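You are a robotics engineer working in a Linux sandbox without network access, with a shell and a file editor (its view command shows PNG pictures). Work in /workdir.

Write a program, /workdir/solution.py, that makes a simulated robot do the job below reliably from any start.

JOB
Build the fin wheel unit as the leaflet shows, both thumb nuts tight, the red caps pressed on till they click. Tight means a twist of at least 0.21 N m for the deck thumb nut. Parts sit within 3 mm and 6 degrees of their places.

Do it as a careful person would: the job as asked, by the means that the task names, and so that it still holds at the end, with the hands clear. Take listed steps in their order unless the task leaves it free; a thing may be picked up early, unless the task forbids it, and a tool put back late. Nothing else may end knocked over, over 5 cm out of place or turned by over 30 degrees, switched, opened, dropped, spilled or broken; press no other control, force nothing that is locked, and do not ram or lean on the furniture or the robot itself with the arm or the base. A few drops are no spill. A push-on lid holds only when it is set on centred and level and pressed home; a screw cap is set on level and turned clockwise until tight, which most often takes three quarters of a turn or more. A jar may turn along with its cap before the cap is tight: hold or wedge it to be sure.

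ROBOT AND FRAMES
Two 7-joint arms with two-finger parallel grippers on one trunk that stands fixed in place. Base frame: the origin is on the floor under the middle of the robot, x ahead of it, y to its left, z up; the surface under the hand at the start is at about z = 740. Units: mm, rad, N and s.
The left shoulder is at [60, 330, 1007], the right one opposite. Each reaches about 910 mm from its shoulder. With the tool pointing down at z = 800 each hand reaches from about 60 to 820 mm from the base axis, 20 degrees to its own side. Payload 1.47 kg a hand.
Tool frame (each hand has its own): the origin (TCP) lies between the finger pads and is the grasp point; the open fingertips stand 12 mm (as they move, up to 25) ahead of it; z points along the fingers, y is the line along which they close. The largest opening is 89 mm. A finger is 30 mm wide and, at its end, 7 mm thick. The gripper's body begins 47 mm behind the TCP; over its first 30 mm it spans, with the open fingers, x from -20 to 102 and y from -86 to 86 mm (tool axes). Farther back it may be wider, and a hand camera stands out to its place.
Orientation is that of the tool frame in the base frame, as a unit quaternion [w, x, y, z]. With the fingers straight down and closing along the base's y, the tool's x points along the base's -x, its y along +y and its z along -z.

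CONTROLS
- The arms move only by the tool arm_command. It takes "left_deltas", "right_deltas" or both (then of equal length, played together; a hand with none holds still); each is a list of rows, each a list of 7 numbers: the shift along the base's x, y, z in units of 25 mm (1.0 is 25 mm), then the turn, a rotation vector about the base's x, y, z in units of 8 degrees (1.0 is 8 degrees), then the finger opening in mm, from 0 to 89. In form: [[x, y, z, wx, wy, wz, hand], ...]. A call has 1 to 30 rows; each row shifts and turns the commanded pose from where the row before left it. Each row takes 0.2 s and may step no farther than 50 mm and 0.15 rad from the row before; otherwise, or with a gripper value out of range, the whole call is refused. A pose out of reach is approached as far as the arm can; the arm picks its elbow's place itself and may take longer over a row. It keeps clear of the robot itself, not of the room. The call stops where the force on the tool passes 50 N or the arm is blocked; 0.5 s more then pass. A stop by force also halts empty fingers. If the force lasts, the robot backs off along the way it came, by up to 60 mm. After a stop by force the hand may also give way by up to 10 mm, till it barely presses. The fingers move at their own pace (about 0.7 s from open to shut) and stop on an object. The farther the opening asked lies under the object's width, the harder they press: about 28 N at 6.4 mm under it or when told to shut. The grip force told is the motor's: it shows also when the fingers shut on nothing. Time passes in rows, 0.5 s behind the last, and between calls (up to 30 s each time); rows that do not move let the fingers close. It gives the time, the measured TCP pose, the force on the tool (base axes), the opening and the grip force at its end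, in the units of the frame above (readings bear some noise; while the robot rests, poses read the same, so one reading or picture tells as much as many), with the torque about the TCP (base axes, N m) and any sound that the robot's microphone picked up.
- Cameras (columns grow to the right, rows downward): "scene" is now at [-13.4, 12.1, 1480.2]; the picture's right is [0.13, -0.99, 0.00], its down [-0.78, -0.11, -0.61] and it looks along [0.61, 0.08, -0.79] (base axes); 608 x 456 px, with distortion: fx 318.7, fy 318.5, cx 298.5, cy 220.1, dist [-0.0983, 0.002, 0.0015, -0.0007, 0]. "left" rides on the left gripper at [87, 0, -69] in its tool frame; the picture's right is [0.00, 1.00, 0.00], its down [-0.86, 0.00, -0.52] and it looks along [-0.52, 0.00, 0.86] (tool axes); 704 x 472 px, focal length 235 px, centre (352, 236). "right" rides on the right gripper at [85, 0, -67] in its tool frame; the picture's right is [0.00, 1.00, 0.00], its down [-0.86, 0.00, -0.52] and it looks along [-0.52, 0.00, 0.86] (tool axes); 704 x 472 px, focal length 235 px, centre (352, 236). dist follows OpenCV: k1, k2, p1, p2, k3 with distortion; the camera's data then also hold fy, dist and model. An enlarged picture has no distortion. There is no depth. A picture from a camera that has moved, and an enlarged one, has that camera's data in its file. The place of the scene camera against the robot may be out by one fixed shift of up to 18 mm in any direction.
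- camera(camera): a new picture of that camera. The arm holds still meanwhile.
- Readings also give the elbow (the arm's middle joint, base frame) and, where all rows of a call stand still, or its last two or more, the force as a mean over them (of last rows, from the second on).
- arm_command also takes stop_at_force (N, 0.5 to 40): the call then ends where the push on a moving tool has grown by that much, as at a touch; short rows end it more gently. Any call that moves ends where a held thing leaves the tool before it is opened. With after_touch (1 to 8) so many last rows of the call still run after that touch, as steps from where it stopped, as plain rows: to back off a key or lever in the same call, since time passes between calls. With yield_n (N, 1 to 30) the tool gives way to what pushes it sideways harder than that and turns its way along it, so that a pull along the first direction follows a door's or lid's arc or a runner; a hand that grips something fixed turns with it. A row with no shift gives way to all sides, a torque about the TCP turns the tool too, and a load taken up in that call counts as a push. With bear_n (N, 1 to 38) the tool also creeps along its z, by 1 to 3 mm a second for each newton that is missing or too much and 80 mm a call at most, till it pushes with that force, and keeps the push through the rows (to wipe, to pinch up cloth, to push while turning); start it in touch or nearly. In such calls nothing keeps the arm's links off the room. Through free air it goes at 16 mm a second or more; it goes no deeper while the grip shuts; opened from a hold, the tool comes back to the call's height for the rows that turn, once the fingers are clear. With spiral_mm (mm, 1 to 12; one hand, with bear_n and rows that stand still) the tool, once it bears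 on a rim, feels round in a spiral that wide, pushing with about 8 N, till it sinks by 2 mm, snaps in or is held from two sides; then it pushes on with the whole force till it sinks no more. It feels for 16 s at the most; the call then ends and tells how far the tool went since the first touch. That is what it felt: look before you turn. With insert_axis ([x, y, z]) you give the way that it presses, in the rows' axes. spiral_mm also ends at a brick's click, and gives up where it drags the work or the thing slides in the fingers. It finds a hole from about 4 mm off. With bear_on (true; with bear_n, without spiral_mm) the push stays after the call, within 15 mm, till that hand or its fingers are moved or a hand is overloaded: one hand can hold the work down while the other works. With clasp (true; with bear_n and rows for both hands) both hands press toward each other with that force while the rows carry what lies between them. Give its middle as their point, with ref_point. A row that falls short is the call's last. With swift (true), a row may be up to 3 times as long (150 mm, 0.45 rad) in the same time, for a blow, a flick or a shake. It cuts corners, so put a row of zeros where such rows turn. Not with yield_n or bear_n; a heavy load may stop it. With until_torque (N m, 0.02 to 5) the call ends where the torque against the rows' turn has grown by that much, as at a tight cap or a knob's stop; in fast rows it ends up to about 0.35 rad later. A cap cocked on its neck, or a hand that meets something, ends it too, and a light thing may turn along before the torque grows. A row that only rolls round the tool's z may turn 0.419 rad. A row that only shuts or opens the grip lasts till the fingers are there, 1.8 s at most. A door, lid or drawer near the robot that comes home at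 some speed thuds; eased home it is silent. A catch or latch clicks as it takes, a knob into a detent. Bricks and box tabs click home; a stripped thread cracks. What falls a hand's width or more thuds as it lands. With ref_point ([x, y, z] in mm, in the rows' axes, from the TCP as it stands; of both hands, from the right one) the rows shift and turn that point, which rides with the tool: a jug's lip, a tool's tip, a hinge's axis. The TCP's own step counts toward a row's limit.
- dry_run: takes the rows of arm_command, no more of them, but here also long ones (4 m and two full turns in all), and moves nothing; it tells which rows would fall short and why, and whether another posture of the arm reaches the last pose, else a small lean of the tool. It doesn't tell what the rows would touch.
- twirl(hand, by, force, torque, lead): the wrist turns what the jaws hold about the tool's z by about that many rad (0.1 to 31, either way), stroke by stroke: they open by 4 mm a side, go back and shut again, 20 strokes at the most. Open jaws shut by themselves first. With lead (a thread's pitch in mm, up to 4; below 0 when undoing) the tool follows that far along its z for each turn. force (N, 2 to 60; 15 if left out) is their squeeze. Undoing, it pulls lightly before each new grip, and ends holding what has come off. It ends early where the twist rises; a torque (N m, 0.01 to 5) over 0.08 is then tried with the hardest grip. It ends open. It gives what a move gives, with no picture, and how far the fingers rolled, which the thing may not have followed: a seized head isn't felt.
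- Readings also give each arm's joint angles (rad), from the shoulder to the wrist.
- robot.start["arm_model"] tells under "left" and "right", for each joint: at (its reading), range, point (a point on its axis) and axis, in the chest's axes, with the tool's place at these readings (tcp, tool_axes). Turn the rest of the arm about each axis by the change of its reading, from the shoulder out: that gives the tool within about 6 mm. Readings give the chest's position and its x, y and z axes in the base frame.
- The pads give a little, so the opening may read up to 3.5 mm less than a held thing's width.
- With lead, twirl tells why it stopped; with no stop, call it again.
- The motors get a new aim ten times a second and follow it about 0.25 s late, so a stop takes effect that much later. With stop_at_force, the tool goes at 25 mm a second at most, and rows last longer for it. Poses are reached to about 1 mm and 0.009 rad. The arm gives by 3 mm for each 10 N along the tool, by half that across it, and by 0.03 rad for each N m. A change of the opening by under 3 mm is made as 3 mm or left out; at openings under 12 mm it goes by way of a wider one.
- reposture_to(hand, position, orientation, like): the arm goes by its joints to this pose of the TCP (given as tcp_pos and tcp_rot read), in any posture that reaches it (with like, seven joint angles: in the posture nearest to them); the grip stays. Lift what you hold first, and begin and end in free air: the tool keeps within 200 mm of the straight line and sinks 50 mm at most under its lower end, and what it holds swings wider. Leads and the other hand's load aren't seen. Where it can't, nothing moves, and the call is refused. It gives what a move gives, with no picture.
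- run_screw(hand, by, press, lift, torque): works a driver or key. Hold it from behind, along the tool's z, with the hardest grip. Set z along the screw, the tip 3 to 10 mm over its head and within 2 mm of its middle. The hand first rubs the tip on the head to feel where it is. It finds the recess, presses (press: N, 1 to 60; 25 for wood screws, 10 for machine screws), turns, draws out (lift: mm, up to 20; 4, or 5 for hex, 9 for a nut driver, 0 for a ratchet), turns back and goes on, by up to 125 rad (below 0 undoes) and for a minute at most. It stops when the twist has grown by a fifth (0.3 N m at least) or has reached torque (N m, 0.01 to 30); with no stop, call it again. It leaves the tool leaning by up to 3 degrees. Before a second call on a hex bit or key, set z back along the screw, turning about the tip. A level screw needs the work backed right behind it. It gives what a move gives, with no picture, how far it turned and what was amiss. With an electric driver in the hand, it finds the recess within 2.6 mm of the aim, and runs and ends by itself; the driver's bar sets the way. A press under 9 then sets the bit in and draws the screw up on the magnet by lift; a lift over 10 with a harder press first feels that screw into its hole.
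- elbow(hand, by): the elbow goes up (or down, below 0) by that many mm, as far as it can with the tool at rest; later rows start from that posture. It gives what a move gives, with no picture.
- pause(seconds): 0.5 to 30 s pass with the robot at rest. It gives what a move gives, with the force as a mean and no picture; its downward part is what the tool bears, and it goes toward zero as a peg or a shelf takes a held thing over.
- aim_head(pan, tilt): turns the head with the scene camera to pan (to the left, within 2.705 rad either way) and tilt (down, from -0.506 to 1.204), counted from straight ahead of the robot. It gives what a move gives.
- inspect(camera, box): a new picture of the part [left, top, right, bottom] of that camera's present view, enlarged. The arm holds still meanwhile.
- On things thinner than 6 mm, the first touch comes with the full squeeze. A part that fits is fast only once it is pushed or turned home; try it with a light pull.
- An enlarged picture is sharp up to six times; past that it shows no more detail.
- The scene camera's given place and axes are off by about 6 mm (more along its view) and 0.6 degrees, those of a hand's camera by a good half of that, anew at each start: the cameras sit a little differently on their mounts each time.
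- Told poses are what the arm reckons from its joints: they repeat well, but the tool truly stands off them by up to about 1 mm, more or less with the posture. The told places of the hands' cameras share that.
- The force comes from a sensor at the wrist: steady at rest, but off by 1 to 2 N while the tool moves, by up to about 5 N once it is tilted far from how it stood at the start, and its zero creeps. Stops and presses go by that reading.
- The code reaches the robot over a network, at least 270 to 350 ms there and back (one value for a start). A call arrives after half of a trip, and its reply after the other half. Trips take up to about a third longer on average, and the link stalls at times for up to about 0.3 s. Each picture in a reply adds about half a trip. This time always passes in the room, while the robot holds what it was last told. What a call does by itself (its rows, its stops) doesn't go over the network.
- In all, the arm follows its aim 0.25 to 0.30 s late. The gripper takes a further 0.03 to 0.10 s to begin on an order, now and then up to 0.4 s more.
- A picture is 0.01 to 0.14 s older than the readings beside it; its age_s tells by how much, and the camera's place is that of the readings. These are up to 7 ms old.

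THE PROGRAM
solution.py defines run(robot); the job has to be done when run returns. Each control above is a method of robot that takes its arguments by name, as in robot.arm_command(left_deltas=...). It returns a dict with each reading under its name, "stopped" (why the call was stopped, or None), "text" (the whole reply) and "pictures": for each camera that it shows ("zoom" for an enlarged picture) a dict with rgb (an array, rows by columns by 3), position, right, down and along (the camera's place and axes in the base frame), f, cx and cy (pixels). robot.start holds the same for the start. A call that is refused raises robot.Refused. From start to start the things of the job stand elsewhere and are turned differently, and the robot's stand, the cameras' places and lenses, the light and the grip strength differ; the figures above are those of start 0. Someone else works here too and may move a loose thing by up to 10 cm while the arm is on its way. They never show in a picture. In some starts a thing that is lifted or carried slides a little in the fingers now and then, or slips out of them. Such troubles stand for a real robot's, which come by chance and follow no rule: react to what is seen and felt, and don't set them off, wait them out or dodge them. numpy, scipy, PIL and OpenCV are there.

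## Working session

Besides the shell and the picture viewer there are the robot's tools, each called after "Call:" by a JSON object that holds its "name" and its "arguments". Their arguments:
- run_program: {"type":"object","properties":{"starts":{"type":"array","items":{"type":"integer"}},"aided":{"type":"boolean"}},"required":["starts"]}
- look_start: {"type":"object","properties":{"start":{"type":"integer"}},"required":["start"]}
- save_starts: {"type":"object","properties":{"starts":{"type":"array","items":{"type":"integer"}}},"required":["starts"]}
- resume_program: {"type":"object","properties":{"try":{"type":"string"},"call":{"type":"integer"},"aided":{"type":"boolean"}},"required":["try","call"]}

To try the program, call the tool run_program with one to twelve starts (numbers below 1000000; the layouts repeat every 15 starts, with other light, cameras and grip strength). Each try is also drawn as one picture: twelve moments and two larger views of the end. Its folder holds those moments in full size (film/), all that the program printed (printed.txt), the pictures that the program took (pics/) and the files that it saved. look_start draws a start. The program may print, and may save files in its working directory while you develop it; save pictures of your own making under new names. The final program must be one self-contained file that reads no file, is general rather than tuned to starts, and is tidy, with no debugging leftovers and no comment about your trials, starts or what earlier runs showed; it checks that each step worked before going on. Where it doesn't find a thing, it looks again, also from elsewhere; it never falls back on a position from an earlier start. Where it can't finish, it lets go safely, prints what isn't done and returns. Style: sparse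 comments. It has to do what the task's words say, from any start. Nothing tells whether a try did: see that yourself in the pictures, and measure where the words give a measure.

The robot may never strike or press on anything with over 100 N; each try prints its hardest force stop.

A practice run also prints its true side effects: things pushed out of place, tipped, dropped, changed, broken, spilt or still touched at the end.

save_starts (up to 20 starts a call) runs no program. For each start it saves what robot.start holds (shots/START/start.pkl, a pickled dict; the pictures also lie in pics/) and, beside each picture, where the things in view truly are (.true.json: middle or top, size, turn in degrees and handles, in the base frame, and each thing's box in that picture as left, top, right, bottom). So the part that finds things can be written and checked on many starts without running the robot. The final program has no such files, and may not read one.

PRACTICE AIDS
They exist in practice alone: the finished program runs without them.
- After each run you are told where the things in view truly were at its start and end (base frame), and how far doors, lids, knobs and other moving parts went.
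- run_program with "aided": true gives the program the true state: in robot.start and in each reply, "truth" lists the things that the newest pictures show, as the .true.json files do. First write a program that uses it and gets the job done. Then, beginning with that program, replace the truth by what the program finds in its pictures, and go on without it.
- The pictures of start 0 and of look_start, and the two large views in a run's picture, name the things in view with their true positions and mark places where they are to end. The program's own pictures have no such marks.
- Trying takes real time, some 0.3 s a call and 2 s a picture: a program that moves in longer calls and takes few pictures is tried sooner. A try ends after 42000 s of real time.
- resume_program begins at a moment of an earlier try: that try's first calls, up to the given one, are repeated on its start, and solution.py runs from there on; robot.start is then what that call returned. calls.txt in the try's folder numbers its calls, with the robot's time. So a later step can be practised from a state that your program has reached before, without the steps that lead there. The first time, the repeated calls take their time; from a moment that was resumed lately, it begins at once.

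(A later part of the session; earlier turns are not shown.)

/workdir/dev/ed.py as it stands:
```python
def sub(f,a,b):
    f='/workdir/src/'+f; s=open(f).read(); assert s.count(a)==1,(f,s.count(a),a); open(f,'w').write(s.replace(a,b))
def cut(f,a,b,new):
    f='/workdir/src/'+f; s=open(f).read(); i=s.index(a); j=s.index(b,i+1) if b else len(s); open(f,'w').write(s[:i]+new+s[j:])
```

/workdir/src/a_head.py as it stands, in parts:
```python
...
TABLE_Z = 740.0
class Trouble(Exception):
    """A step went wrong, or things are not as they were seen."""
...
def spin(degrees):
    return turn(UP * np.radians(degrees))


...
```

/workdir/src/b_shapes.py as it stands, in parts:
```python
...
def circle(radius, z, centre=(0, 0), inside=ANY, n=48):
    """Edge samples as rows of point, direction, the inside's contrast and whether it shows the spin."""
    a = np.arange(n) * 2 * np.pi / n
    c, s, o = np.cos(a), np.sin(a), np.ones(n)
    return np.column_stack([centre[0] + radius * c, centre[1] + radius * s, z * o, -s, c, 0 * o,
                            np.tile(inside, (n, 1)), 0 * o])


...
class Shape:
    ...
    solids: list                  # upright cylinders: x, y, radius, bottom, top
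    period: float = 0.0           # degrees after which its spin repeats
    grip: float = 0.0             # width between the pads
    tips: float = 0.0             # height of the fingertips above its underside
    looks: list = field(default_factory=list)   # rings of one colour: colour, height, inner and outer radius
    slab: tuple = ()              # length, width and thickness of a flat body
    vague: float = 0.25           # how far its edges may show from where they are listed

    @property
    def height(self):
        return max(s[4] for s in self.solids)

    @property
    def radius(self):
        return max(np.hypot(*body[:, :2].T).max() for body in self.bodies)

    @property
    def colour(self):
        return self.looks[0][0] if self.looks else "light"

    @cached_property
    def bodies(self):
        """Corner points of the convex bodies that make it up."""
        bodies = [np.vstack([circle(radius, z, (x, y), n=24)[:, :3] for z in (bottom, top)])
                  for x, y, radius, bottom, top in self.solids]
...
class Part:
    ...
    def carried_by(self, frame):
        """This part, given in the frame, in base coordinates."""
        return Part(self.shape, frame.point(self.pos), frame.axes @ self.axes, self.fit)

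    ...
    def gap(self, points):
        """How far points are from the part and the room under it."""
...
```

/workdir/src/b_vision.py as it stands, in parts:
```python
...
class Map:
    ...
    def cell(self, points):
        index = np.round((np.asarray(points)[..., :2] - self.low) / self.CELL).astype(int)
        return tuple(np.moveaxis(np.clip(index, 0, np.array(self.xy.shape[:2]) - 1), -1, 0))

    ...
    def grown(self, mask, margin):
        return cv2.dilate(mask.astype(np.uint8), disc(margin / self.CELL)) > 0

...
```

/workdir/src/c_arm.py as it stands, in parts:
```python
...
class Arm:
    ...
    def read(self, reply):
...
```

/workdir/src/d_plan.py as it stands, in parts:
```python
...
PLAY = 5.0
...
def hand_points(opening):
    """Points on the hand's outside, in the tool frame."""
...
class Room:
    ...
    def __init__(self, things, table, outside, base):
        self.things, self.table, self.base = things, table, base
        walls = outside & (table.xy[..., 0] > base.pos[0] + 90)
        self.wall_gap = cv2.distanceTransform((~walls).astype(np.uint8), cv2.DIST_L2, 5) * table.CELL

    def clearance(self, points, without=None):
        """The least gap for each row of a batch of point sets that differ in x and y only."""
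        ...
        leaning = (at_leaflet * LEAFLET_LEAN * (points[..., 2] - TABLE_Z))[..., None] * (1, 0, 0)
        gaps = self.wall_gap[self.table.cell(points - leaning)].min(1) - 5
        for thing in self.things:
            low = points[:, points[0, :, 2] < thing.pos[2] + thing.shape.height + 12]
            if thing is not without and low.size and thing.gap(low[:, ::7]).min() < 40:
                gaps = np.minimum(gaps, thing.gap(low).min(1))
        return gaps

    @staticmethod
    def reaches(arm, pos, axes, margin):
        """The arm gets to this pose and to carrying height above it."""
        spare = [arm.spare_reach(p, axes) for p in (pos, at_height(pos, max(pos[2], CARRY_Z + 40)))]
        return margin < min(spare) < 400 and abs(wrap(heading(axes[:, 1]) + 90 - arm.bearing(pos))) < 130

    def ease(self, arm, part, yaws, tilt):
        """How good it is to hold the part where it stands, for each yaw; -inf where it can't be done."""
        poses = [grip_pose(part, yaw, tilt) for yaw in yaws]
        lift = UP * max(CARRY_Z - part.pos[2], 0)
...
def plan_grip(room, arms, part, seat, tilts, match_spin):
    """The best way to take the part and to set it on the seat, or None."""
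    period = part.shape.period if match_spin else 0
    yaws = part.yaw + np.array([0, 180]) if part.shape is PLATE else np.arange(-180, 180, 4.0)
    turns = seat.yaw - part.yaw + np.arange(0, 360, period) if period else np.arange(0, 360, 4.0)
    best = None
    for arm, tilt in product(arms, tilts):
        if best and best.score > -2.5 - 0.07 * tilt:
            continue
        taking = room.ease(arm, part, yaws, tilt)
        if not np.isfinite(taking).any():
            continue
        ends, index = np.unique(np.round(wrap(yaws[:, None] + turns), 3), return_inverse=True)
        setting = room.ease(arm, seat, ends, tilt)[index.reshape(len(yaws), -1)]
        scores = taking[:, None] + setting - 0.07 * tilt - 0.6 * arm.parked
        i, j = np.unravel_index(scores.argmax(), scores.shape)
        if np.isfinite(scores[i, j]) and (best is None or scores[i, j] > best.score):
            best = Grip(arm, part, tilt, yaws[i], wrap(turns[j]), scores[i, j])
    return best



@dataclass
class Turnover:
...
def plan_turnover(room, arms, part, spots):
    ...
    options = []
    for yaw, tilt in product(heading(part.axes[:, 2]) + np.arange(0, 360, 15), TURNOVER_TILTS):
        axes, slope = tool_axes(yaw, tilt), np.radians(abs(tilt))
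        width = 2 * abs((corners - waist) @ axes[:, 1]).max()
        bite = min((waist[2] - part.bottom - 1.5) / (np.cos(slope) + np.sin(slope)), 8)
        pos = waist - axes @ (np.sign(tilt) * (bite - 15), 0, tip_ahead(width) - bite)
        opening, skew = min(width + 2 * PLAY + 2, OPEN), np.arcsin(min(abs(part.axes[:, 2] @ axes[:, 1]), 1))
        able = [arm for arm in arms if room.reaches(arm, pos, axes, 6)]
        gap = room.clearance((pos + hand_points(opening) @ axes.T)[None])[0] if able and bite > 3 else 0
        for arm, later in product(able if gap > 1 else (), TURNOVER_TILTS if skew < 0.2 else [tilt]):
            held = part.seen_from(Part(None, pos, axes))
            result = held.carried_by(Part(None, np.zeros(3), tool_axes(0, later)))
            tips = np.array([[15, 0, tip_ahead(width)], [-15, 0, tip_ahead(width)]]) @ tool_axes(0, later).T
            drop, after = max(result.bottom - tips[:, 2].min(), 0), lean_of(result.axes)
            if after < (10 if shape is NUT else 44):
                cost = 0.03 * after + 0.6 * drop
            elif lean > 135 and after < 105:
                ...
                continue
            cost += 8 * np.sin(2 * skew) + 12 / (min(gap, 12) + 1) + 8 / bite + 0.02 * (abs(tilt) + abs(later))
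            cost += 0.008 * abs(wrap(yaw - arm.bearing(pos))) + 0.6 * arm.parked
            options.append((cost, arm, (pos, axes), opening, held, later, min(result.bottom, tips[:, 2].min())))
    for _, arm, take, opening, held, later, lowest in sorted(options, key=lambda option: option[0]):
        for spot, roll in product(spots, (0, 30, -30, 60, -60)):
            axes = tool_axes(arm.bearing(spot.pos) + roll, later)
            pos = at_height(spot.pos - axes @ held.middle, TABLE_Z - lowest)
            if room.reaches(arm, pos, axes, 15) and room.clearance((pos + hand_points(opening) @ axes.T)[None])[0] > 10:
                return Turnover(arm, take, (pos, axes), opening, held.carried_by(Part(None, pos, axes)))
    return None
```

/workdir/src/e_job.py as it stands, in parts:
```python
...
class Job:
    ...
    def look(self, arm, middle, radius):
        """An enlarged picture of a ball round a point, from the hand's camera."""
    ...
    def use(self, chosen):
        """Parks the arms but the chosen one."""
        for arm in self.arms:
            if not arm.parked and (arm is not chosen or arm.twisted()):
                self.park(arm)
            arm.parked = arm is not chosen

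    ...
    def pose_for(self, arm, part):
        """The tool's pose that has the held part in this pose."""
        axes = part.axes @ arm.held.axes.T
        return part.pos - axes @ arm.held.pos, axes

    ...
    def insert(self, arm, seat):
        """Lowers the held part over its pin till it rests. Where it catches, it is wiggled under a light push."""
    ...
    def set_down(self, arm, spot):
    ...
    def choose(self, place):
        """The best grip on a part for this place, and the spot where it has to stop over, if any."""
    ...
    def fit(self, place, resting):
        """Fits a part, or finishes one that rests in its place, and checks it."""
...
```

```bash
cd /workdir && sed -n 1,310p src/e_job.py
```

```text
# ---------------------------------------------------------------- the job

INSIDE_X = 650.0
ATTEMPTS = 8
TIGHT, NUT_TORQUE, NUT_PITCH, CAP_FORCE = 0.21, 0.33, 1.25, 41.0
STEPS = ([(IDLER, IDLER_PIN, COLLAR_Z)] + [(GEAR, c, COLLAR_Z) for c in SHAFTS] + [(PLATE, (0, 0), POST_Z)]
         + [(NUT, c, NUT_Z) for c in POSTS]
         + [(GREY_WHEEL, c, WHEEL_Z) for c in SHAFTS if c[1] > 0]
         + [(GOLD_WHEEL, c, WHEEL_Z) for c in SHAFTS if c[1] < 0] + [(CAP, c, CAP_Z) for c in SHAFTS])
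PIN_TOP = {IDLER: IDLER_PIN_Z, NUT: STUD_Z}
RESTS_HIGH = {NUT: 7.3, CAP: 2.0}     # above its seat, before it is screwed or pressed home


class Job:
    def __init__(self, robot):
        self.robot = robot
        self.arms = [Arm(robot, "left"), Arm(robot, "right")]
        self.head_mount = np.zeros(6)
        self.base = self.table = self.outside = None
        self.built, self.loose = [], []     # in the unit's frame; in the base frame

    # ---- looking

    def zoom(self, camera, box):
        reply = self.robot.inspect(camera=camera, box=[int(round(b)) for b in box])
        dbg_truth(reply)  #dbg
        return reply["pictures"]["zoom"]

    def look(self, arm, middle, radius):
        """An enlarged picture of a ball round a point, from the hand's camera."""
        pos, axes = arm.camera()
        local = (middle - pos) @ axes
        lens = self.robot.start["pictures"][arm.side]
        size = np.array(lens["rgb"].shape[1::-1])
        depth = max(local[2], 30.0)
        half = size / 2 * np.clip(2.2 * radius * lens["f"] * np.linalg.norm(local) / depth ** 2 / size[1], 0.2, 0.98)
        centre = np.clip(lens["f"] * local[:2] / depth + (lens["cx"], lens["cy"]), half, size - half)
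        return View(self.zoom(arm.side, [*(centre - half), *(centre + half)]), arm.mount, (arm.pos, arm.axes, arm.width))

    def head_views(self, points, half=(112, 84)):
        self.use(None)
        self.robot.aim_head(pan=0.0, tilt=0.85)
        wide = View(self.robot.camera(camera="scene")["pictures"]["scene"], self.head_mount)
        centres = np.clip(wide.project(np.array(points, float)), half, wide.size - half)
        return [View(self.zoom("scene", [*(c - half), *(c + half)]), self.head_mount) for c in centres]

    def find_base(self):
        """Finds the base and adjusts all three cameras on its pins."""
        for half in ((112, 84), (160, 120), (280, 210)):
            views = self.head_views([(650, y, TABLE_Z) for y in (0, 300, -300)], half)
            self.base = Map(views, (400, -500), (950, 500)).base()
            if self.base:
                break
        else:
            raise Trouble("the base is not in sight")
        for arm in self.arms:
            self.use(arm)
            seen = []
            for roll, more in ((0, 0), (75, 0), (0, 25), (-75, 0), (-40, 15), (40, 15), (0, 12)):
                arm.move(*arm.viewpoint(self.base.point(35 * UP), roll, more))
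                seen.append(self.look(arm, self.base.point(35 * UP), 95))
                if len(seen) >= 4:
                    mount, base, good = calibrate(seen, self.base, arm.mount, (50, 50, 0.7, 10))
                    dbg('cal', arm.side, mount, base.pos, round(base.yaw, 2), good)  #dbg
                    if good >= 4:
                        break
            if good < 3:
                raise Trouble("the base's pins can't be made out")
            arm.mount, arm.base, self.base = mount, base, base
        self.head_mount = calibrate(views[:1], self.base, self.head_mount, (0, 0, 0, 0))[0]

    def needed(self):
        return [shape for shape, _, _ in STEPS[len(self.built):]]

    def missing(self, shape, parts):
        return self.needed().count(shape) > sum(part.shape is shape for part in parts)

    def parts_in(self, views):
        """A map of the table from these views, and the loose parts on it."""
        middle = self.base.pos[:2]
        table = Map(views, middle - (330, 720), middle + (400, 720), self.fixtures(self.base))
        if self.outside is None:
            self.outside = table.surroundings(self.base)
        free = ~table.grown(self.outside, 8) & ~table.near(self.base, 4)
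        plate = table.plate(~self.outside & ~table.near(self.base, 0)) if PLATE in self.needed() else None
        if plate:
            free &= ~table.near(plate, 10)
        return table, table.small_parts(free, [s for s in SMALL_PARTS if s in self.needed()]) + [plate] * bool(plate)

    def survey(self):
        """Lists the loose parts from the head's camera; those that the unit hides are remembered."""
        self.table, found = self.parts_in(self.head_views([(650, self.base.pos[1] + y, TABLE_Z) for y in (0, 380, -380)]))
        unseen = self.table.grown(self.table.seen(8) < 0.5, 14) & ~self.table.near(self.base, 0)
        hidden = [p for p in self.loose if unseen[self.table.cell(p.pos)] and all(f.gap(p.pos) > 8 for f in found)]
        self.loose = found + [Part(p.shape, p.pos, p.axes, 0.7) for p in hidden]
        dbg('survey', ' '.join('%s:%d,%d' % (p.shape.name[:3], *p.pos[:2]) for p in self.loose), len(hidden))  #dbg

    def traces(self, views, shape, known):
        beyond = self.table.grown(self.outside, 20)
        return [Trace(view, shape, known, lambda points: beyond[self.table.cell(points)]) for view in views]

    def nearest_arm(self, target):
        arm = min(self.arms, key=lambda a: apart(a.shoulder, target) + 100 * a.parked)
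        self.use(arm)
        arm.opening = OPEN
        return arm

    def overviews(self):
        """The head's last views of the table, then views from the hands."""
        yield self.table.views
        for x, y in ((0, 0), (130, 0), (40, 300), (40, -300), (-170, 200), (-170, -200)):
            target = self.base.pos + (x, y, 0)
            arm = self.nearest_arm(target)
            self.travel(arm, *arm.viewpoint(target + 70 * UP, 0, 15))
            yield [self.look(arm, target, 300)]

    def find_stray(self, shape, known):
        """Looks closely at whatever has this shape's colour and is no known thing."""
        cells = np.dstack([self.table.xy, np.full(self.table.xy.shape[:2], TABLE_Z + 10)])
        for views in self.overviews():
            support = np.max([trace.support(cells) for trace in self.traces(views, shape, known)], axis=0)
            support[self.outside] = 0
            for _ in range(3):
                spot = cells[np.unravel_index(support.argmax(), support.shape)]
                dbg('  suspect', spot, round(support.max(), 2))  #dbg
                if support.max() < 0.1:
                    break
                part = self.examine(shape, spot, known)
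                if part:
                    return part
                support[np.linalg.norm(cells - spot, axis=-1) < 50] = 0
        return None

    def examine(self, shape, spot, known):
        """Looks at a spot from three sides. Gives the part that lies there, or None."""
        arm, views = self.nearest_arm(spot), []
        for x, y, tilt in ((-20, 170, 5), (90, 0, 0) if spot[0] < 680 else (-170, 0, 40), (-20, -170, 5)):
            self.travel(arm, *arm.viewpoint(np.array([min(spot[0] + x, 780), spot[1] + y, TABLE_Z + 50]), 0, tilt))
            views.append(self.look(arm, at_height(spot, TABLE_Z + 20), 60 + shape.radius))
        part = locate_stray(self.traces(views, shape, known), spot, known)
        dbg('  examined', part.middle, 'lean', round(lean_of(part.axes)), 'to', round(heading(part.axes[:, 2])), round(part.bottom, 1), round(part.fit, 2), dbg_true(part)); dbg_exam(self, views, shape, spot, known, part)  #dbg
        return part if part.fit > 0.4 else None

    def forget(self, part):
        self.loose = [p for p in self.loose if p is not part]

    def fixtures(self, base):
        return [base] + [part.carried_by(base) for part in self.built]

    def room(self):
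        return Room(self.fixtures(self.base) + self.loose, self.table, self.outside, self.base)

    def sight_unit(self, arm, view, near):
        """The base as this picture shows it; the near part may hide some of its pins."""
        if near.shape is PLATE:
            return arm.base
        edges = BASE.edges[BASE.edges[:, 2] > POST_Z * (PLATE not in self.needed())]
        guess = Part(Shape("unit", edges, BASE.solids), arm.base.pos, arm.base.axes)
        others = self.fixtures(arm.base)[1:] + [near]
        found = refine(view, guess, (0.7, 0.7, 0.2, 0, 0, 0.1), others=others, reaches=(1.5, 1, 0.6))
        dbg('  unit', found.pos - guess.pos, round(found.yaw - guess.yaw, 2), round(found.fit, 2), unhidden(view, guess, others).sum())  #dbg
        return Part(BASE, found.pos, found.axes) if found.fit > 0.5 else arm.base

    def sight_part(self, arm, part, within):
        """Places a loose part exactly, and from afar its neighbours too."""
        view = self.look(arm, part.middle, 60 + part.shape.radius)
        others = self.fixtures(arm.base)
        found = locate(view, part, within, others)
        dbg('  sight', found.shape.name, found.pos, round(found.yaw, 1), round(found.fit, 2), dbg_true(found))  #dbg
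        dbg_keep('sight', view, found)  #dbg
        if found.fit < 0.45:
            dbg_pic(view, [found], others)  #dbg
            self.forget(part)
            raise Trouble(f"the {part.shape.name} is not where it was seen")
        part.pos, part.axes, part.fit, part.exact = found.pos, found.axes, 1.0, True
        for other in self.loose:
            if not other.exact and other.gap(part.pos) < 70:
                better = locate(view, other, within, others)
                if better.fit > 0.6:
                    other.pos, other.axes = better.pos, better.axes

    def sight_held(self, arm, view):
        guess = arm.held.carried_by(arm)
        found = locate_held(view, guess, spin(heading(arm.axes[:, 1]) + 90))
        dbg('  held', (found.pos - guess.pos) @ spin(heading(arm.axes[:, 1]) + 90), round(lean_of(found.axes), 1), round(found.fit, 2), arm.width, dbg_true(found))  #dbg
        dbg_keep('held', view, guess)  #dbg
        arm.held = found.seen_from(arm)

    def sight_hexagon(self, place):
        """The spin, in the unit, of the drive gear that takes a wheel."""
        arm = self.nearest_arm(self.base.pos)
        self.travel(arm, *arm.viewpoint(arm.base.point(at_height(place.pos, 60)), 0, 10))
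        gear = Part(GEAR_TOP, arm.base.point(at_height(place.pos, COLLAR_Z)))
        found = locate(self.look(arm, gear.point(46 * UP), 20), gear, 1.5, freedom=(0.5, 0.5, 0.3, 0, 0, 5))
        dbg('  gear', found.pos - gear.pos, round(found.yaw, 1), round(found.fit, 2), dbg_true(Part(GEAR, found.pos, found.axes)))  #dbg
        return found.seen_from(arm.base).axes

    def sight_seat(self, arm, place):
        """The part on this place's pin, in the unit's frame, or None."""
        seat = place.carried_by(arm.base)
        view = self.look(arm, seat.point(UP * 10), 70)
        base = self.sight_unit(arm, view, seat)
        highest = PIN_TOP.get(place.shape, SHAFT_Z) - place.pos[2] + 2
        found = locate_on_pin(view, place.carried_by(base), self.fixtures(base)[1:], highest)
        dbg('  placed', found.seen_from(base).pos - place.pos, round(found.fit, 2), dbg_true(found)); dbg_keep('placed', view, found)  #dbg
        return found.seen_from(base) if found.fit > (0.3 if place.shape is CAP else 0.45) else None

    # ---- moving

    def park(self, arm):
        self.travel(arm, np.array([400.0, arm.sign * 610, 960]), tool_axes(arm.sign * 40))
        if arm.twisted():
            arm.untwist()

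    def use(self, chosen):
        """Parks the arms but the chosen one."""
        for arm in self.arms:
            if not arm.parked and (arm is not chosen or arm.twisted()):
                self.park(arm)
            arm.parked = arm is not chosen

    def travel(self, arm, pos, axes):
        """Goes to a pose at carrying height, turning only well in front of the leaflet."""
        if apart(arm.pos, pos) > 40 or not arm.is_at(arm.pos, axes, 1, 40):
            for p, a in ((arm.aim, arm.aim_axes), (pos, axes)):
                if p[0] > INSIDE_X + 10:
                    arm.move([INSIDE_X, p[1], p[2]], a)
        arm.move(pos, axes)

    def approach(self, arm, pos, axes):
        """Travels to a pose that has to be reached."""
        self.travel(arm, pos, axes)
        if not arm.is_at(pos, axes, 3, 1.5) and arm.twisted():
            self.park(arm)
            self.travel(arm, pos, axes)
        self.check_arrival(arm, pos, axes)

    def check_arrival(self, arm, pos, axes):
        if not arm.is_at(pos, axes, 3, 1.5):
            arm.reach -= 5
            raise Trouble(f"the {arm.side} arm falls short")

    def rise(self, arm, height=CARRY_Z):
        lowest = (arm.aim + hand_points(arm.width) @ arm.axes.T)[:, 2].min()
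        if arm.held:
            lowest = min(lowest, arm.held.carried_by(arm).bottom)
        if lowest < height - 2:
            arm.shift(UP * (height - lowest), step=15)

    def lower(self, arm, pos, axes, step, force):
        """Goes down through what should be free air."""
        if arm.move(pos, axes, step, stop_at_force=force):
            raise Trouble("the hand met something")
        self.check_arrival(arm, pos, axes)

    def hover(self, grip):
        self.use(grip.arm)
        grip.arm.opening = grip.part.shape.grip + 2 * PLAY
        pos, axes = grip_pose(grip.part, grip.yaw, grip.tilt)
        self.approach(grip.arm, pos + UP * max(CARRY_Z - grip.part.pos[2], grip.part.shape.height + 10), axes)

    def take(self, grip):
        arm, part = grip.arm, grip.part
        self.hover(grip)
        self.forget(part)
        pos, axes = grip_pose(part, grip.yaw, grip.tilt)
        above = UP * (part.shape.height - part.shape.tips + 8)
        self.lower(arm, pos + above, axes, 8, 8)
        self.sight_part(arm, part, 3)
        pos, axes = grip_pose(part, grip.yaw, grip.tilt)
        arm.move(pos + above, axes, step=5)
        self.lower(arm, pos, axes, 3, 6)
        arm.fingers(0)
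        dbg('  shut', arm.width, arm.pos - pos, arm.force, np.round(arm.joints[:3], 1))  #dbg
        if not -4.5 < arm.width - part.shape.grip < 2:
            arm.fingers(part.shape.grip + 2 * PLAY)
            raise Trouble("the grip missed")
        arm.held = part.seen_from(arm)
        arm.held.pos[1] -= arm.held.middle[1]
        arm.source = part if part.pos[2] < TABLE_Z + 5 else None

    def pose_for(self, arm, part):
        """The tool's pose that has the held part in this pose."""
        axes = part.axes @ arm.held.axes.T
        return part.pos - axes @ arm.held.pos, axes

    def bring(self, arm, seat):
        """Carries the held part over its seat and looks at it there."""
        self.rise(arm)
        pos, axes = self.pose_for(arm, seat)
        self.approach(arm, pos + UP * (CARRY_Z - seat.pos[2]), axes)
        view = self.look(arm, at_height(seat.pos, CARRY_Z - 25), 85)
        self.sight_held(arm, view)
        return view

    def short_of(self, arm, seat):
        return arm.held.carried_by(arm).pos[2] - seat.pos[2]

    def insert(self, arm, seat):
        """Lowers the held part over its pin till it rests. Where it catches, it is wiggled under a light push."""
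        rest = RESTS_HIGH.get(seat.shape, 0)
        pos, axes = self.pose_for(arm, seat)
        above = pos + UP * (TABLE_Z + PIN_TOP.get(seat.shape, SHAFT_Z) + 4 - seat.pos[2])
        arm.move(above + 4 * UP, axes, step=5)
        self.check_arrival(arm, above + 4 * UP, axes)
        zero, caught = arm.force, 0
        for _ in range(25):
            before, load = self.short_of(arm, seat), arm.force - zero
            if not caught:
                arm.shift(-UP * (before - rest + 4), step=2, stop_at_force=6)
```

```bash
cd /workdir && sed -n 311,600p src/e_job.py; cat dev/x_flip.py; cat dev/build.py dev/sum.sh dev/ed.py; ls dev
```

```text
            else:
                side = 0.15 * at_height(load, 0) - UP * np.clip((13 - load[2]) / 2, -2, 3)
                swing = np.radians(min(caught, 5)) * UP
                stir = [min(0.15 * (caught - 1), 0.8) * spin(45 * k)[0] for k in range(8)]
                arm.send([(side / 8 + d, k * swing) for d, k in zip(stir, (1, 1, -1, -1, -1, -1, 1, 1))],
                         ref_point=list(arm.held.carried_by(arm).pos - arm.pos))
            dbg('  push', caught, round(self.short_of(arm, seat), 1), (arm.pos - pos)[:2], arm.force - zero)  #dbg
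            if self.short_of(arm, seat) < rest + 1.2:
                return
            caught = 0 if caught and (arm.force - zero)[2] < 2 and before - self.short_of(arm, seat) > 1.5 else caught + 1
            if caught > 9:
                break
        raise Trouble(f"the {seat.shape.name} does not go in")

    def let_go(self, arm):
        """Takes the push off the held part, opens the hand and lifts it clear."""
        if np.linalg.norm(arm.aim - arm.pos) > 2:
            arm.move(arm.pos, step=3)
        opening, arm.held = arm.held.shape.grip + 2 * PLAY, None
        arm.fingers(opening)
        self.rise(arm)

    def tighten(self, arm, seat):
        """Screws the held nut down. Where the pads slip short of the torque, strokes with the hardest grip follow."""
        home, axes = self.pose_for(arm, seat)
        arm.move(arm.pos - UP, step=3)
        arm.held = None
        for _ in range(7):
            stopped = arm.twirl(by=31, force=15, torque=NUT_TORQUE, lead=NUT_PITCH)
            if stopped or arm.pos[2] < home[2] - 3:
                break
        twist = NUT_TORQUE * ("torque asked for" in stopped)
        for _ in range(2):
            if twist < TIGHT + 0.03:
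                arm.twirl(by=20, force=60, torque=NUT_TORQUE)
                twist = arm.try_twist(axes, TIGHT + 0.03)
        self.rise(arm)
        if twist < TIGHT / 2:
            raise Trouble("the nut did not come tight")
        print(f"The nut holds against {twist:.2f} N m" + (", where the pads slip." if twist < TIGHT else "."))

    def press(self, arm, seat):
        """Presses a cap with the shut fingertips till it clicks."""
        yaw = heading(arm.aim_axes[:, 1]) + 90
        tilt = next((t for t in TILTS if arm.spare_reach(seat.pos + 70 * UP, tool_axes(yaw, t)) > 8), TILTS[-1])
        axes, tips = tool_axes(yaw, tilt), (-13 * bool(tilt), 0, tip_ahead(0))
        arm.opening = 0.0
        arm.move(seat.pos + UP * (CAP.height + 12) - axes @ tips, axes, step=10)
        zero = arm.force
        arm.shift(-16 * UP, step=2, stop_at_force=5)
        for _ in range(20):
            load, height = arm.force - zero, arm.point(tips)[2] - seat.pos[2] - CAP.height
            if load[2] > (15 if arm.clicked else CAP_FORCE) or height < -4:
                break
            arm.shift(0.15 * at_height(load, 0) - UP * np.clip((CAP_FORCE + 3 - load[2]) / 4, 1.5, 5), step=1.5)
        dbg('  press', _, height, arm.force - zero, arm.clicked)  #dbg
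        arm.move(arm.pos + 12 * UP, step=5)
        arm.fingers(50)
        self.rise(arm)
        if not arm.clicked and abs(height) > 1.0:
            raise Trouble("the cap did not click")

    def set_down(self, arm, spot):
        self.bring(arm, spot)
        pos, axes = self.pose_for(arm, spot)
        self.lower(arm, pos + 12 * UP, axes, 8, 6)
        arm.move(pos - 5 * UP, axes, step=1, stop_at_force=4)
        dbg('  staged', self.short_of(arm, spot), arm.force)  #dbg
        self.let_go(arm)
        self.loose.append(Part(spot.shape, spot.pos, spot.axes, 1.0))

    def turn_over(self, plan):
        arm, (pos, axes) = plan.arm, plan.take
        self.use(arm)
        arm.opening = plan.opening
        self.approach(arm, at_height(pos, max(CARRY_Z, pos[2]) + 40), axes)
        self.lower(arm, pos + 15 * UP, axes, 8, 6)
        self.lower(arm, pos, axes, 2, 5)
        arm.fingers(0)
        dbg('  shut', arm.width, plan.opening, arm.pos - pos, arm.force)  #dbg
        if arm.width < 6:
            arm.fingers(plan.opening)
            raise Trouble("the grip missed")
        arm.move(at_height(pos, max(CARRY_Z, pos[2]) + 40), step=15)
        pos, axes = plan.put
        self.travel(arm, at_height(pos, CARRY_Z + 40), axes)
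        if not arm.move(pos + 10 * UP, axes, 8, stop_at_force=6):
            arm.move(pos - 8 * UP, axes, 1, stop_at_force=3)
        dbg('  turned over', arm.pos - pos, arm.force, arm.width)  #dbg
        arm.move(arm.pos + UP, step=3)
        arm.fingers(plan.opening)
        self.rise(arm)

    # ---- deciding

    def free_spots(self, room, part, wanted=50):
        """Places on the table that have room for the part, the best first."""
        spots = np.array(list(product(range(460, 581, 20), range(-400, 401, 20), [TABLE_Z])))
        spots = spots[~self.table.grown(self.outside, min(part.shape.radius, 60) + 40)[self.table.cell(spots)]]
        gaps = np.min([t.gap(spots) for t in room.things if t is not part], axis=0) - part.shape.radius
        order = np.argsort(0.1 * abs(spots[:, 1]) - np.minimum(gaps, wanted))
        return [Part(part.shape, spots[k], part.axes) for k in order if gaps[k] > 8]

    def choose(self, place):
        """The best grip on a part for this place, and the spot where it has to stop over, if any."""
        parts = [p for p in self.loose if p.shape is place.shape]
        if not parts:
            raise Trouble(f"no {place.shape.name} is in sight")
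        seat, room = place.carried_by(self.base), self.room()
        tilts = (0,) if place.shape is NUT else TILTS
        grips = [plan_grip(room, self.arms, p, seat, tilts, place.exact and (p.exact or p.shape is PLATE)) for p in parts]
        if any(grips):
            return max(filter(None, grips), key=lambda g: g.score + 10 * g.part.fit + 2 * g.part.exact), None
        for part in parts:
            for spot in self.free_spots(room, part)[:25]:
                grip = plan_grip(room, self.arms, part, spot, TILTS, False)
                if grip and plan_grip(room, self.arms, spot, seat, tilts, False):
                    return grip, spot
        raise Trouble(f"no hand gets at the {place.shape.name}")

    def fetch(self, place):
        """Takes a part for this place, by way of a stopover if need be. Gives the grip."""
        for _ in range(6):
            grip, spot = self.choose(place)
            if not grip.part.exact:
                self.hover(grip)
                self.sight_part(grip.arm, grip.part, 11)
                continue
            dbg('STEP', len(self.built), place.shape.name, grip.arm.side, grip.tilt, round(grip.yaw), round(grip.turned), round(grip.score, 1), spot and spot.pos)  #dbg
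            self.take(grip)
            if not spot:
                return grip
            self.set_down(grip.arm, Part(spot.shape, spot.pos, spin(grip.part.yaw + grip.turned)))
        raise Trouble(f"no grip suits the {place.shape.name}")

    def put_on(self, place):
        """Fetches a part and sets it on its pin. Gives the arm, which still holds it, and the seat."""
        if place.shape in WHEELS:
            place.axes, place.exact = self.sight_hexagon(place), True
        grip = self.fetch(place)
        arm, yaw = grip.arm, grip.part.yaw + grip.turned
        seat = place.carried_by(arm.base)
        seat.axes = spin(yaw + wrap(seat.yaw - yaw, place.shape.period) if place.exact else yaw)
        view = self.bring(arm, seat)
        seat.pos = self.sight_unit(arm, view, arm.held.carried_by(arm)).point(place.pos)
        arm.clicked = False
        self.insert(arm, seat)
        return arm, seat

    def take_on_pin(self, place, found):
        """Grips a nut or a cap that rests on its pin. Gives the arm and the seat."""
        part = found.carried_by(self.base)
        grip = plan_grip(self.room(), self.arms, part, part, (0,) if place.shape is NUT else TILTS, False)
        if not grip:
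            raise Trouble(f"no hand gets at the {place.shape.name}")
        self.take(grip)
        return grip.arm, Part(place.shape, at_height(part.pos, TABLE_Z + place.pos[2]))

    def look_at_pin(self, place):
        """Goes to see whether a part has stayed on this place's pin."""
        seat = place.carried_by(self.base)
        top = Part(place.shape, at_height(seat.pos, TABLE_Z + PIN_TOP.get(place.shape, SHAFT_Z)), seat.axes)
        grip = plan_grip(self.room(), self.arms, top, top, TILTS, False)
        if not grip:
            raise Trouble(f"no hand gets at the {place.shape.name}'s place")
        self.hover(grip)
        return self.sight_seat(grip.arm, place)

    def retrieve(self, shape, trusted):
        """Finds a part that has fallen, moved or is hidden, and sees that it stands upright on the table."""
        known = self.fixtures(self.base) + trusted
        part = self.find_stray(shape, known)
        if not part:
            return
        self.loose = [p for p in self.loose if p in trusted or apart(p.pos, part.middle) > 40]
        for _ in range(6):
            flat = lean_of(part.axes) < (1.5 if shape is PLATE else 12) and part.bottom < TABLE_Z + 4
            if flat or shape is PLATE:
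                self.loose.append(Part(shape, at_height(part.middle, TABLE_Z), spin(part.yaw)) if flat else part)
                self.loose[-1].fit = 1.0
                return
            room = self.room()
            plan = plan_turnover(room, self.arms, part, self.free_spots(room, part, 110)[:60])
            if not plan:
                break
            dbg('TURNOVER', plan.arm.side, *[(round(heading(a[:, 1]) + 90), round(180 - lean_of(a))) for _, a in (plan.take, plan.put)], plan.result.middle, round(lean_of(plan.result.axes)))  #dbg
            self.turn_over(plan)
            part = self.examine(shape, plan.result.middle, known)
            if not part:
                break
        raise Trouble(f"the {shape.name} is not yet upright")

    def recover(self, place):
        """Empties the hands and takes stock. Gives the part if it is found resting in its place."""
        for arm in self.arms:
            self.rise(arm, CARRY_Z + 30)
        before = list(self.loose)
        self.survey()
        for arm in self.arms:
            if arm.held:
                self.put_back(arm)
                self.survey()
        found = self.look_at_pin(place) if self.missing(place.shape, self.loose) else None
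        if found and found.pos[2] - place.pos[2] < RESTS_HIGH.get(place.shape, 0) + 3:
            return found
        trusted = [p for p in self.loose if any(p.shape is b.shape and apart(p.pos, b.pos) < 12 for b in before)]
        if found:
            self.loose.append(found.carried_by(self.base))
            self.loose[-1].fit = 2.0
        elif self.missing(place.shape, trusted):
            self.retrieve(place.shape, trusted)
        return None

    def put_back(self, arm):
        part, room = arm.held.carried_by(arm), self.room()
        spots = [arm.source] * bool(arm.source) + self.free_spots(room, Part(part.shape, part.pos, spin(part.yaw)))
        for spot in spots:
            if all(t.gap(spot.pos) > spot.shape.radius + 2 for t in room.things):
                self.use(arm)
                self.set_down(arm, spot)
                return
        raise Trouble(f"there is no room for the {part.shape.name}")

    def fit(self, place, resting):
        """Fits a part, or finishes one that rests in its place, and checks it."""
        if resting and place.shape not in RESTS_HIGH:
            return
        arm, seat = self.take_on_pin(place, resting) if resting else self.put_on(place)
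        if place.shape is NUT:
            self.tighten(arm, seat)
        else:
            self.let_go(arm)
        if place.shape is CAP:
            self.press(arm, seat)
        found = self.sight_seat(arm, place)
        if not found or found.pos[2] - place.pos[2] > 3:
            raise Trouble(f"the {place.shape.name} is not seen in its place")

    def step(self, place):
        for attempt in range(ATTEMPTS):
            try:
                self.fit(place, self.recover(place) if attempt else None)
                self.built.append(place)
                return
            except Trouble as trouble:
                print("Looking again:", trouble)
                dbg('RETRY', trouble)  #dbg
        raise Trouble(f"the {place.shape.name} could not be fitted")

    def build(self):
        for arm in self.arms:
            arm.move([470, arm.sign * 380, 1000], tool_axes(arm.sign * 100))
        self.find_base()
        self.survey()
        for shape, centre, height in STEPS:
            self.step(Part(shape, at_height(centre, height), spin(90), exact=shape is PLATE))

    def withdraw(self):
        """Puts down what is still held and takes the hands away."""
        for arm in self.arms:
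            self.rise(arm)
            if arm.held:
                self.put_back(arm)
        self.use(None)


def run(robot):
    job = Job(robot)
    for task in (job.build, job.withdraw):
        try:
            task()
        except (Trouble, robot.Refused) as trouble:
            print("Stopped:", trouble)
            dbg('GAVE UP', trouble)  #dbg
    left = [shape.name for shape in job.needed()]
    print("Not fitted: " + ", ".join(left) if left else "The fin wheel unit is built.")


def knock(job, part, t0, t1):
    """takes an upright part and lays it down turned by t1 - t0"""
    room = job.room()
    grip = plan_grip(room, job.arms, part, part, (t0,), False)
    if not grip: return None
    job.hover(grip); job.sight_part(grip.arm, part, 11)
    job.take(grip); arm = grip.arm
    job.rise(arm)
    held, arm.held = arm.held, None
    room = job.room()
    for spot, roll in product(job.free_spots(room, part, 110)[:60], (40, -40, 0, 80, -80)):
        axes = tool_axes(arm.bearing(spot.pos) + roll, t1)
        p = held.carried_by(Part(None, np.zeros(3), axes))
        low = min(p.bottom, (hand_points(part.shape.grip) @ axes.T)[:, 2].min())
        pos = at_height(spot.pos - p.middle, TABLE_Z - low + 2)
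        if room.reaches(arm, pos, axes, 15) and room.clearance((pos + hand_points(part.shape.grip + 12) @ axes.T)[None])[0] > 10: break
    job.travel(arm, at_height(pos, CARRY_Z + 50), axes)
    arm.move(pos, axes, 6, stop_at_force=5)
    arm.fingers(part.shape.grip + 12); job.rise(arm)
    return spot.pos


def run(robot):
    job = Job(robot)
    for arm in job.arms:
        arm.move([470, arm.sign * 380, 1000], tool_axes(arm.sign * 100))
    job.find_base(); job.survey()
    for shape, t0, t1 in FLIPS:
        for part in sorted((p for p in job.loose if p.shape is shape), key=lambda p: p.pos[0]):
            spot = knock(job, part, t0, t1)
            if spot is not None: break
        else: continue
        dbg('KNOCKED', shape.name, spot)
        for k in range(3):
            try:
                before = list(job.loose); job.survey()
                trusted = [p for p in job.loose if any(p.shape is b.shape and apart(p.pos, b.pos) < 12 for b in before)]
                job.retrieve(shape, trusted); break
            except Trouble as t:
                dbg('RETRY', t)
                for arm in job.arms: job.rise(arm)
FLIPS = [(CAP, 48, -35), (NUT, 48, -35), (GEAR, 48, -35), (IDLER, 58, -35), (GOLD_WHEEL, 52, -35), (GREY_WHEEL, 52, -35)]
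import sys,glob
final='final' in sys.argv
parts=[open(f).read().rstrip('\n') for f in sorted(glob.glob('/workdir/src/*.py'))]
if not final: parts.insert(1,open('/workdir/dev/dbg.py').read())
s='\n\n\n'.join(p.lstrip('\n') for p in parts)+'\n'
if final: s=''.join(l for l in s.splitlines(True) if '#dbg' not in l)
for a in sys.argv[1:]:
    if a.endswith('.py'): s+=open(a).read()
open('/workdir/solution.py','w').write(s); compile(s,'s','exec'); print(len(s.splitlines()),'lines')
for f in runs/$1*/dbg.txt; do echo "== ${f:5:14} steps $(grep -c STEP $f) caught $(grep push $f | awk '{print $2}' | sort -n | tail -1) stop $(grep -c staged $f) untw $(grep -c UNTWIST $f) $(tail -1 $(dirname $f)/printed.txt | cut -c1-50)"; grep -E "RETRY|STOP|OFF|HEARD|SHORT|SLID|SEARCH|GAVE" $f | cut -c1-150 | head -${2:-6}; done
def sub(f,a,b):
    f='/workdir/src/'+f; s=open(f).read(); assert s.count(a)==1,(f,s.count(a),a); open(f,'w').write(s.replace(a,b))
def cut(f,a,b,new):
    f='/workdir/src/'+f; s=open(f).read(); i=s.index(a); j=s.index(b,i+1) if b else len(s); open(f,'w').write(s[:i]+new+s[j:])
H6.npy
basepos.py
build.py
cal.pkl
col.pkl
collect.py
common.py
dbg.py
ed.py
exam.py
held.py
lib0.py
o.png
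stats.py
sum.sh
t1.py
t10.py
t11.py
t12.py
t13.py
t14.py
t15.py
t16.py
t17.py
t18.py
t19.py
t2.py
t20.py
t3.py
t4.py
t5.py
t6.py
t7.py
t8.py
t9.py
v0.py
x_cap.py
x_dry.py
x_flip.py
x_jam.py
x_nut.py
x_track.py
```

View /workdir/start0/pics/000_scene.png

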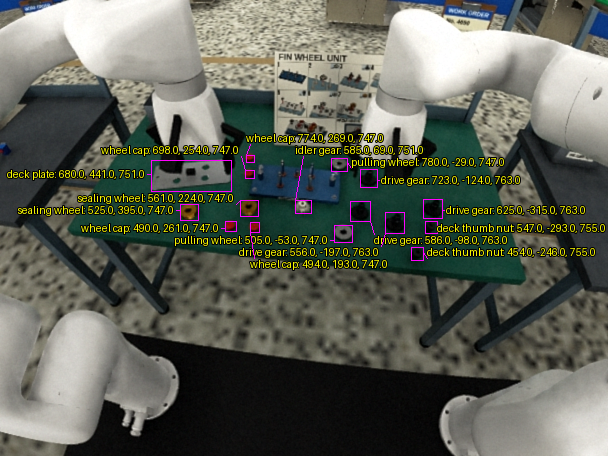

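```bash
cd /workdir && cat dev/dbg.py && ls runs | tail -20 && grep -n "radius" src/*.py | grep -v "^src/b_shapes" | cut -c1-170
```

```text
np.set_printoptions(precision=2, suppress=True, linewidth=200)
_log = open("dbg.txt", "w"); _truth = {}; _pics = []
def dbg(*a):
    _log.write(" ".join(map(str, a)) + "\n"); _log.flush()
def dbg_truth(reply):
    t = reply.get('truth')
    if t: _truth['t'] = t
def dbg_true(p):
    n = {'thumb nut': 'deck thumb nut'}.get(p.shape.name, p.shape.name)
    c = [t for t in _truth.get('t', []) if t['name'] == n]
    if not c: return ''
    t = min(c, key=lambda t: np.linalg.norm(p.point(UP * p.shape.height / 2) - t['centre']))
    return f"| true {np.array(t['centre']) - p.point(UP * p.shape.height / 2)} dyaw {wrap(t['yaw'] - p.yaw, p.shape.period or 1e-9):.1f} tilt {t['tilt']} z {t['foot_top_z']}"
def dbg_pic(view, parts, others=()):
    im = (255 * (np.clip(view.image, 0, 255)[..., ::-1] / 255.) ** .6).astype('u1').copy()
    for p in parts:
        for u in view.project(p.point(p.shape.edges[unhidden(view, p, [o for o in others if o is not p]), :3])):
            cv2.circle(im, (int(u[0] * 16), int(u[1] * 16)), 10, (0, 0, 255) if p.shape.name != 'wheel cap' else (255, 255, 0), -1, cv2.LINE_AA, 4)
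    _pics.append(1); cv2.imwrite(f"v{len(_pics):03d}.jpg", im); dbg('  pic', len(_pics))
def dbg_text(reply):
    return ' ; '.join(l for l in reply['text'].splitlines() if not l.startswith(('left_', 'right_', 'chest', 'head', 'time', 'left joints', 'right joints')))
def dbg_keep(tag, view, part):
    import pickle
    with open('views.pkl', 'ab') as f:
        pickle.dump(dict(tag=tag, name=part.shape.name, pos=part.pos, axes=part.axes, fit=part.fit, rgb=np.clip(view.image + .5, 0, 255).astype('u1'),
                         cam=(view.pos, view.axes, view.f, view.centre), hand=view.hand, truth=_truth.get('t')), f)
def dbg_nuts(arm):
    if 'truth' not in arm.robot.start: return ''
    t = arm.robot.inspect(camera=arm.side, box=[200, 150, 500, 400])['truth']
    return [(x['yaw'], x['centre'][2]) for x in t if 'nut' in x['name'] and apart(x['centre'], arm.pos) < 9]
def dbg_exam(job, views, shape, spot, known, part):
    import pickle
    with open('exam.pkl', 'ab') as f:
        pickle.dump(dict(name=shape.name, spot=spot, known=[(p.shape.name, p.pos, p.axes) for p in known], found=(part.pos, part.axes, part.fit), truth=_truth.get('t'),
                         outside=np.packbits(job.outside), oshape=job.outside.shape, low=job.table.low,
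                         views=[dict(rgb=np.clip(v.image + .5, 0, 255).astype('u1'), cam=(v.pos, v.axes, v.f, v.centre), hand=v.hand) for v in views]), f)
022_start12
022_start14
022_start15
022_start16
022_start18
022_start19
022_start20
022_start21
022_start8
023_start19
024_start19
025_start19
026_start19
027_start11
027_start12
027_start18
027_start19
027_start8
028_start0
029_start0
src/b_vision.py:82:        for x, y, radius, bottom, top in body.shape.solids:
src/b_vision.py:88:            seen &= (leave < enter) | (miss > radius - 0.15)
src/b_vision.py:233:def disc(radius, inner=0.0):
src/b_vision.py:234:    n = int(np.ceil(radius))
src/b_vision.py:236:    return ((r <= radius) & (r >= inner)).astype(np.uint8)
src/b_vision.py:358:                score[off < 1.5 * shape.radius] = 0
src/b_vision.py:361:            if all(apart(part.pos, k.pos) > 0.85 * (part.shape.radius + k.shape.radius) for k in kept):
src/b_vision.py:402:        around = cv2.GaussianBlur(self.vote, (0, 0), 0.3 * self.shape.radius * self.scale)
src/b_vision.py:444:                    tries = part.moved(mm * way), part.moved(0, turn(1.3 * mm / shape.radius * part.axes @ way))
src/d_plan.py:112:    _, _, radius, bottom, top = max(shape.solids, key=lambda solid: solid[2])
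src/e_job.py:29:    def look(self, arm, middle, radius):
src/e_job.py:36:        half = size / 2 * np.clip(2.2 * radius * lens["f"] * np.linalg.norm(local) / depth ** 2 / size[1], 0.2, 0.98)
src/e_job.py:139:            views.append(self.look(arm, at_height(spot, TABLE_Z + 20), 60 + shape.radius))
src/e_job.py:166:        view = self.look(arm, part.middle, 60 + part.shape.radius)
src/e_job.py:409:        spots = spots[~self.table.grown(self.outside, min(part.shape.radius, 60) + 40)[self.table.cell(spots)]]
src/e_job.py:410:        gaps = np.min([t.gap(spots) for t in room.things if t is not part], axis=0) - part.shape.radius
src/e_job.py:528:            if all(t.gap(spot.pos) > spot.shape.radius + 2 for t in room.things):
```

```bash
cd /workdir && grep -h "slipped" runs/*/printed.txt | sort | uniq -c; grep -l "slipped" runs/*/printed.txt; grep -n -A3 "def radius" src_027/b_shapes.py; grep -n "radius" src_027/e_job.py; grep -h "STEP" runs/02[27]*/dbg.txt | grep plate | cut -c1-80
```

```text
      1 Looking again: the drive gear slipped out
      1 Looking again: the idler gear slipped out
      1 Looking again: the pulling wheel slipped out
      2 Looking again: the sealing wheel slipped out
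      1 Looking again: the thumb nut slipped out
      1 Looking again: the wheel cap slipped out
runs/022_start21/printed.txt
runs/027_start19/printed.txt
runs/027_start8/printed.txt
49:    def radius(self):
50-        return max(np.hypot(s[0], s[1]) + s[2] for s in self.solids)
51-
52-
29:    def look(self, arm, middle, radius):
36:        half = size / 2 * np.clip(2.2 * radius * lens["f"] * np.linalg.norm(local) / depth ** 2 / size[1], 0.2, 0.98)
130:        view = self.look(arm, part.point(UP * part.shape.height / 2), 60 + part.shape.radius)
355:        gaps -= part.shape.radius
447:            if all(t.gap(spot.pos) > spot.shape.radius + 2 for t in room.things):
STEP 5 deck plate left 0 12 -102 -3.7 None
STEP 5 deck plate right 18 0 90 -5.0 None
STEP 5 deck plate right 30 3 87 -5.7 None
STEP 5 deck plate left 0 -75 -15 -3.9 None
STEP 5 deck plate right 24 -1 91 -5.3 None
STEP 5 deck plate left 0 -7 -83 -3.2 None
STEP 5 deck plate left 0 7 -97 -3.2 None
STEP 5 deck plate left 12 -2 -88 -4.3 None
STEP 5 deck plate left 0 4 -94 -3.7 None
STEP 5 deck plate left 0 -10 -79 -3.3 None
STEP 5 deck plate left 0 12 -102 -3.7 None
STEP 5 deck plate right 18 0 90 -5.0 None
STEP 5 deck plate left 0 -7 -83 -3.3 None
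STEP 5 deck plate left 0 7 -97 -3.2 None
STEP 5 deck plate left 0 -10 -79 -3.3 None
```

```bash
cd /workdir && cat > dev/e4.py <<'EOF'
exec(open('/workdir/dev/ed.py').read())
sub('b_shapes.py', '''    @property
    def colour(self):''', '''    @property
    def footprint(self):
        """Points that cover the table under it."""
        if self.slab:
            return np.array(list(product(np.linspace(-0.5, 0.5, 15), np.linspace(-0.5, 0.5, 7), [0]))) * self.slab
        return np.vstack([np.zeros(3), circle(self.radius, 0, n=16)[:, :3]])

    @property
    def colour(self):''')
sub('e_job.py', "view = self.look(arm, part.middle, 60 + part.shape.radius)", "view = self.look(arm, part.middle, 60 + min(part.shape.radius, 25))")
sub('d_plan.py', '''        self.things, self.table, self.base = things, table, base
''', '''        self.things, self.table, self.base = things, table, base
        self.border = table.grown(outside, 40)
''')
sub('d_plan.py', '''    @staticmethod
    def reaches(''', '''    def space(self, part, spots):
        """The gap that the part would have, standing at each of these spots."""
        points = spots[:, None] + part.shape.footprint @ spin(part.yaw).T
        return np.min([thing.gap(points).min(1) for thing in self.things if thing is not part], axis=0)

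    def free_spots(self, part, wanted=50):
        """The part standing at places on the table that have room for it, the best first."""
        spots = np.array(list(product(range(460, 581, 20), range(-460, 461, 20), [TABLE_Z])))
        spots = spots[~self.border[self.table.cell(spots[:, None] + part.shape.footprint @ spin(part.yaw).T)].any(1)]
        gaps = self.space(part, spots)
        order = np.argsort(0.1 * abs(spots[:, 1]) - np.minimum(gaps, wanted))
        return [Part(part.shape, spots[k], spin(part.yaw)) for k in order if gaps[k] > 8]

    @staticmethod
    def reaches(''')
cut('e_job.py', "    def free_spots(self, room, part", "    def choose(", "")
sub('e_job.py', "self.free_spots(room, part)[:25]", "room.free_spots(part)[:25]")
sub('e_job.py', "self.free_spots(room, part, 110)[:60]", "room.free_spots(part, 110)[:60]")
cut('e_job.py', "        part, room = arm.held.carried_by(arm), self.room()", "    def fit(", '''        """Stands the held part where it came from, or else on a free spot."""
        part, room = arm.held.carried_by(arm), self.room()
        spots = room.free_spots(part)
        if arm.source and room.space(arm.source, arm.source.pos[None]) > 2:
            spots.insert(0, arm.source)
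        for spot in spots:
            if room.reaches(arm, *self.pose_for(arm, spot), 5):
                self.use(arm)
                self.set_down(arm, spot)
                return
        raise Trouble(f"there is no room for the {part.shape.name}")

''')
EOF
python3 dev/e4.py && sed -i 's/job.free_spots(room, part, 110)/room.free_spots(part, 110)/' dev/x_flip.py && python3 dev/build.py dev/x_flip.py
```

```text
1739 lines
```

```bash
cd /workdir && cat > dev/e5.py <<'EOF'
exec(open('/workdir/dev/ed.py').read())
sub('d_plan.py', '''    def space(self, part, spots):''', '''    def hand_gap(self, pos, axes, opening):
        return self.clearance((pos + hand_points(opening) @ axes.T)[None])[0]

    def space(self, part, spots):''')
sub('d_plan.py', "gap = room.clearance((pos + hand_points(opening) @ axes.T)[None])[0] if able and bite > 3 else 0", "gap = room.hand_gap(pos, axes, opening) if able and bite > 3 else 0")
sub('d_plan.py', "room.clearance((pos + hand_points(opening) @ axes.T)[None])[0] > 10:", "room.hand_gap(pos, axes, opening) > 10:")
sub('e_job.py', '''            if room.reaches(arm, *self.pose_for(arm, spot), 5):
''', '''            pose = self.pose_for(arm, spot)
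            if room.reaches(arm, *pose, 5) and room.hand_gap(*pose, part.shape.grip + 2 * PLAY) > 0:
''')
sub('d_plan.py', "    return best\n\n\n\n@dataclass", "    return best\n\n\n@dataclass")
EOF
python3 dev/e5.py && python3 dev/build.py dev/x_flip.py
```

```text
1742 lines
```

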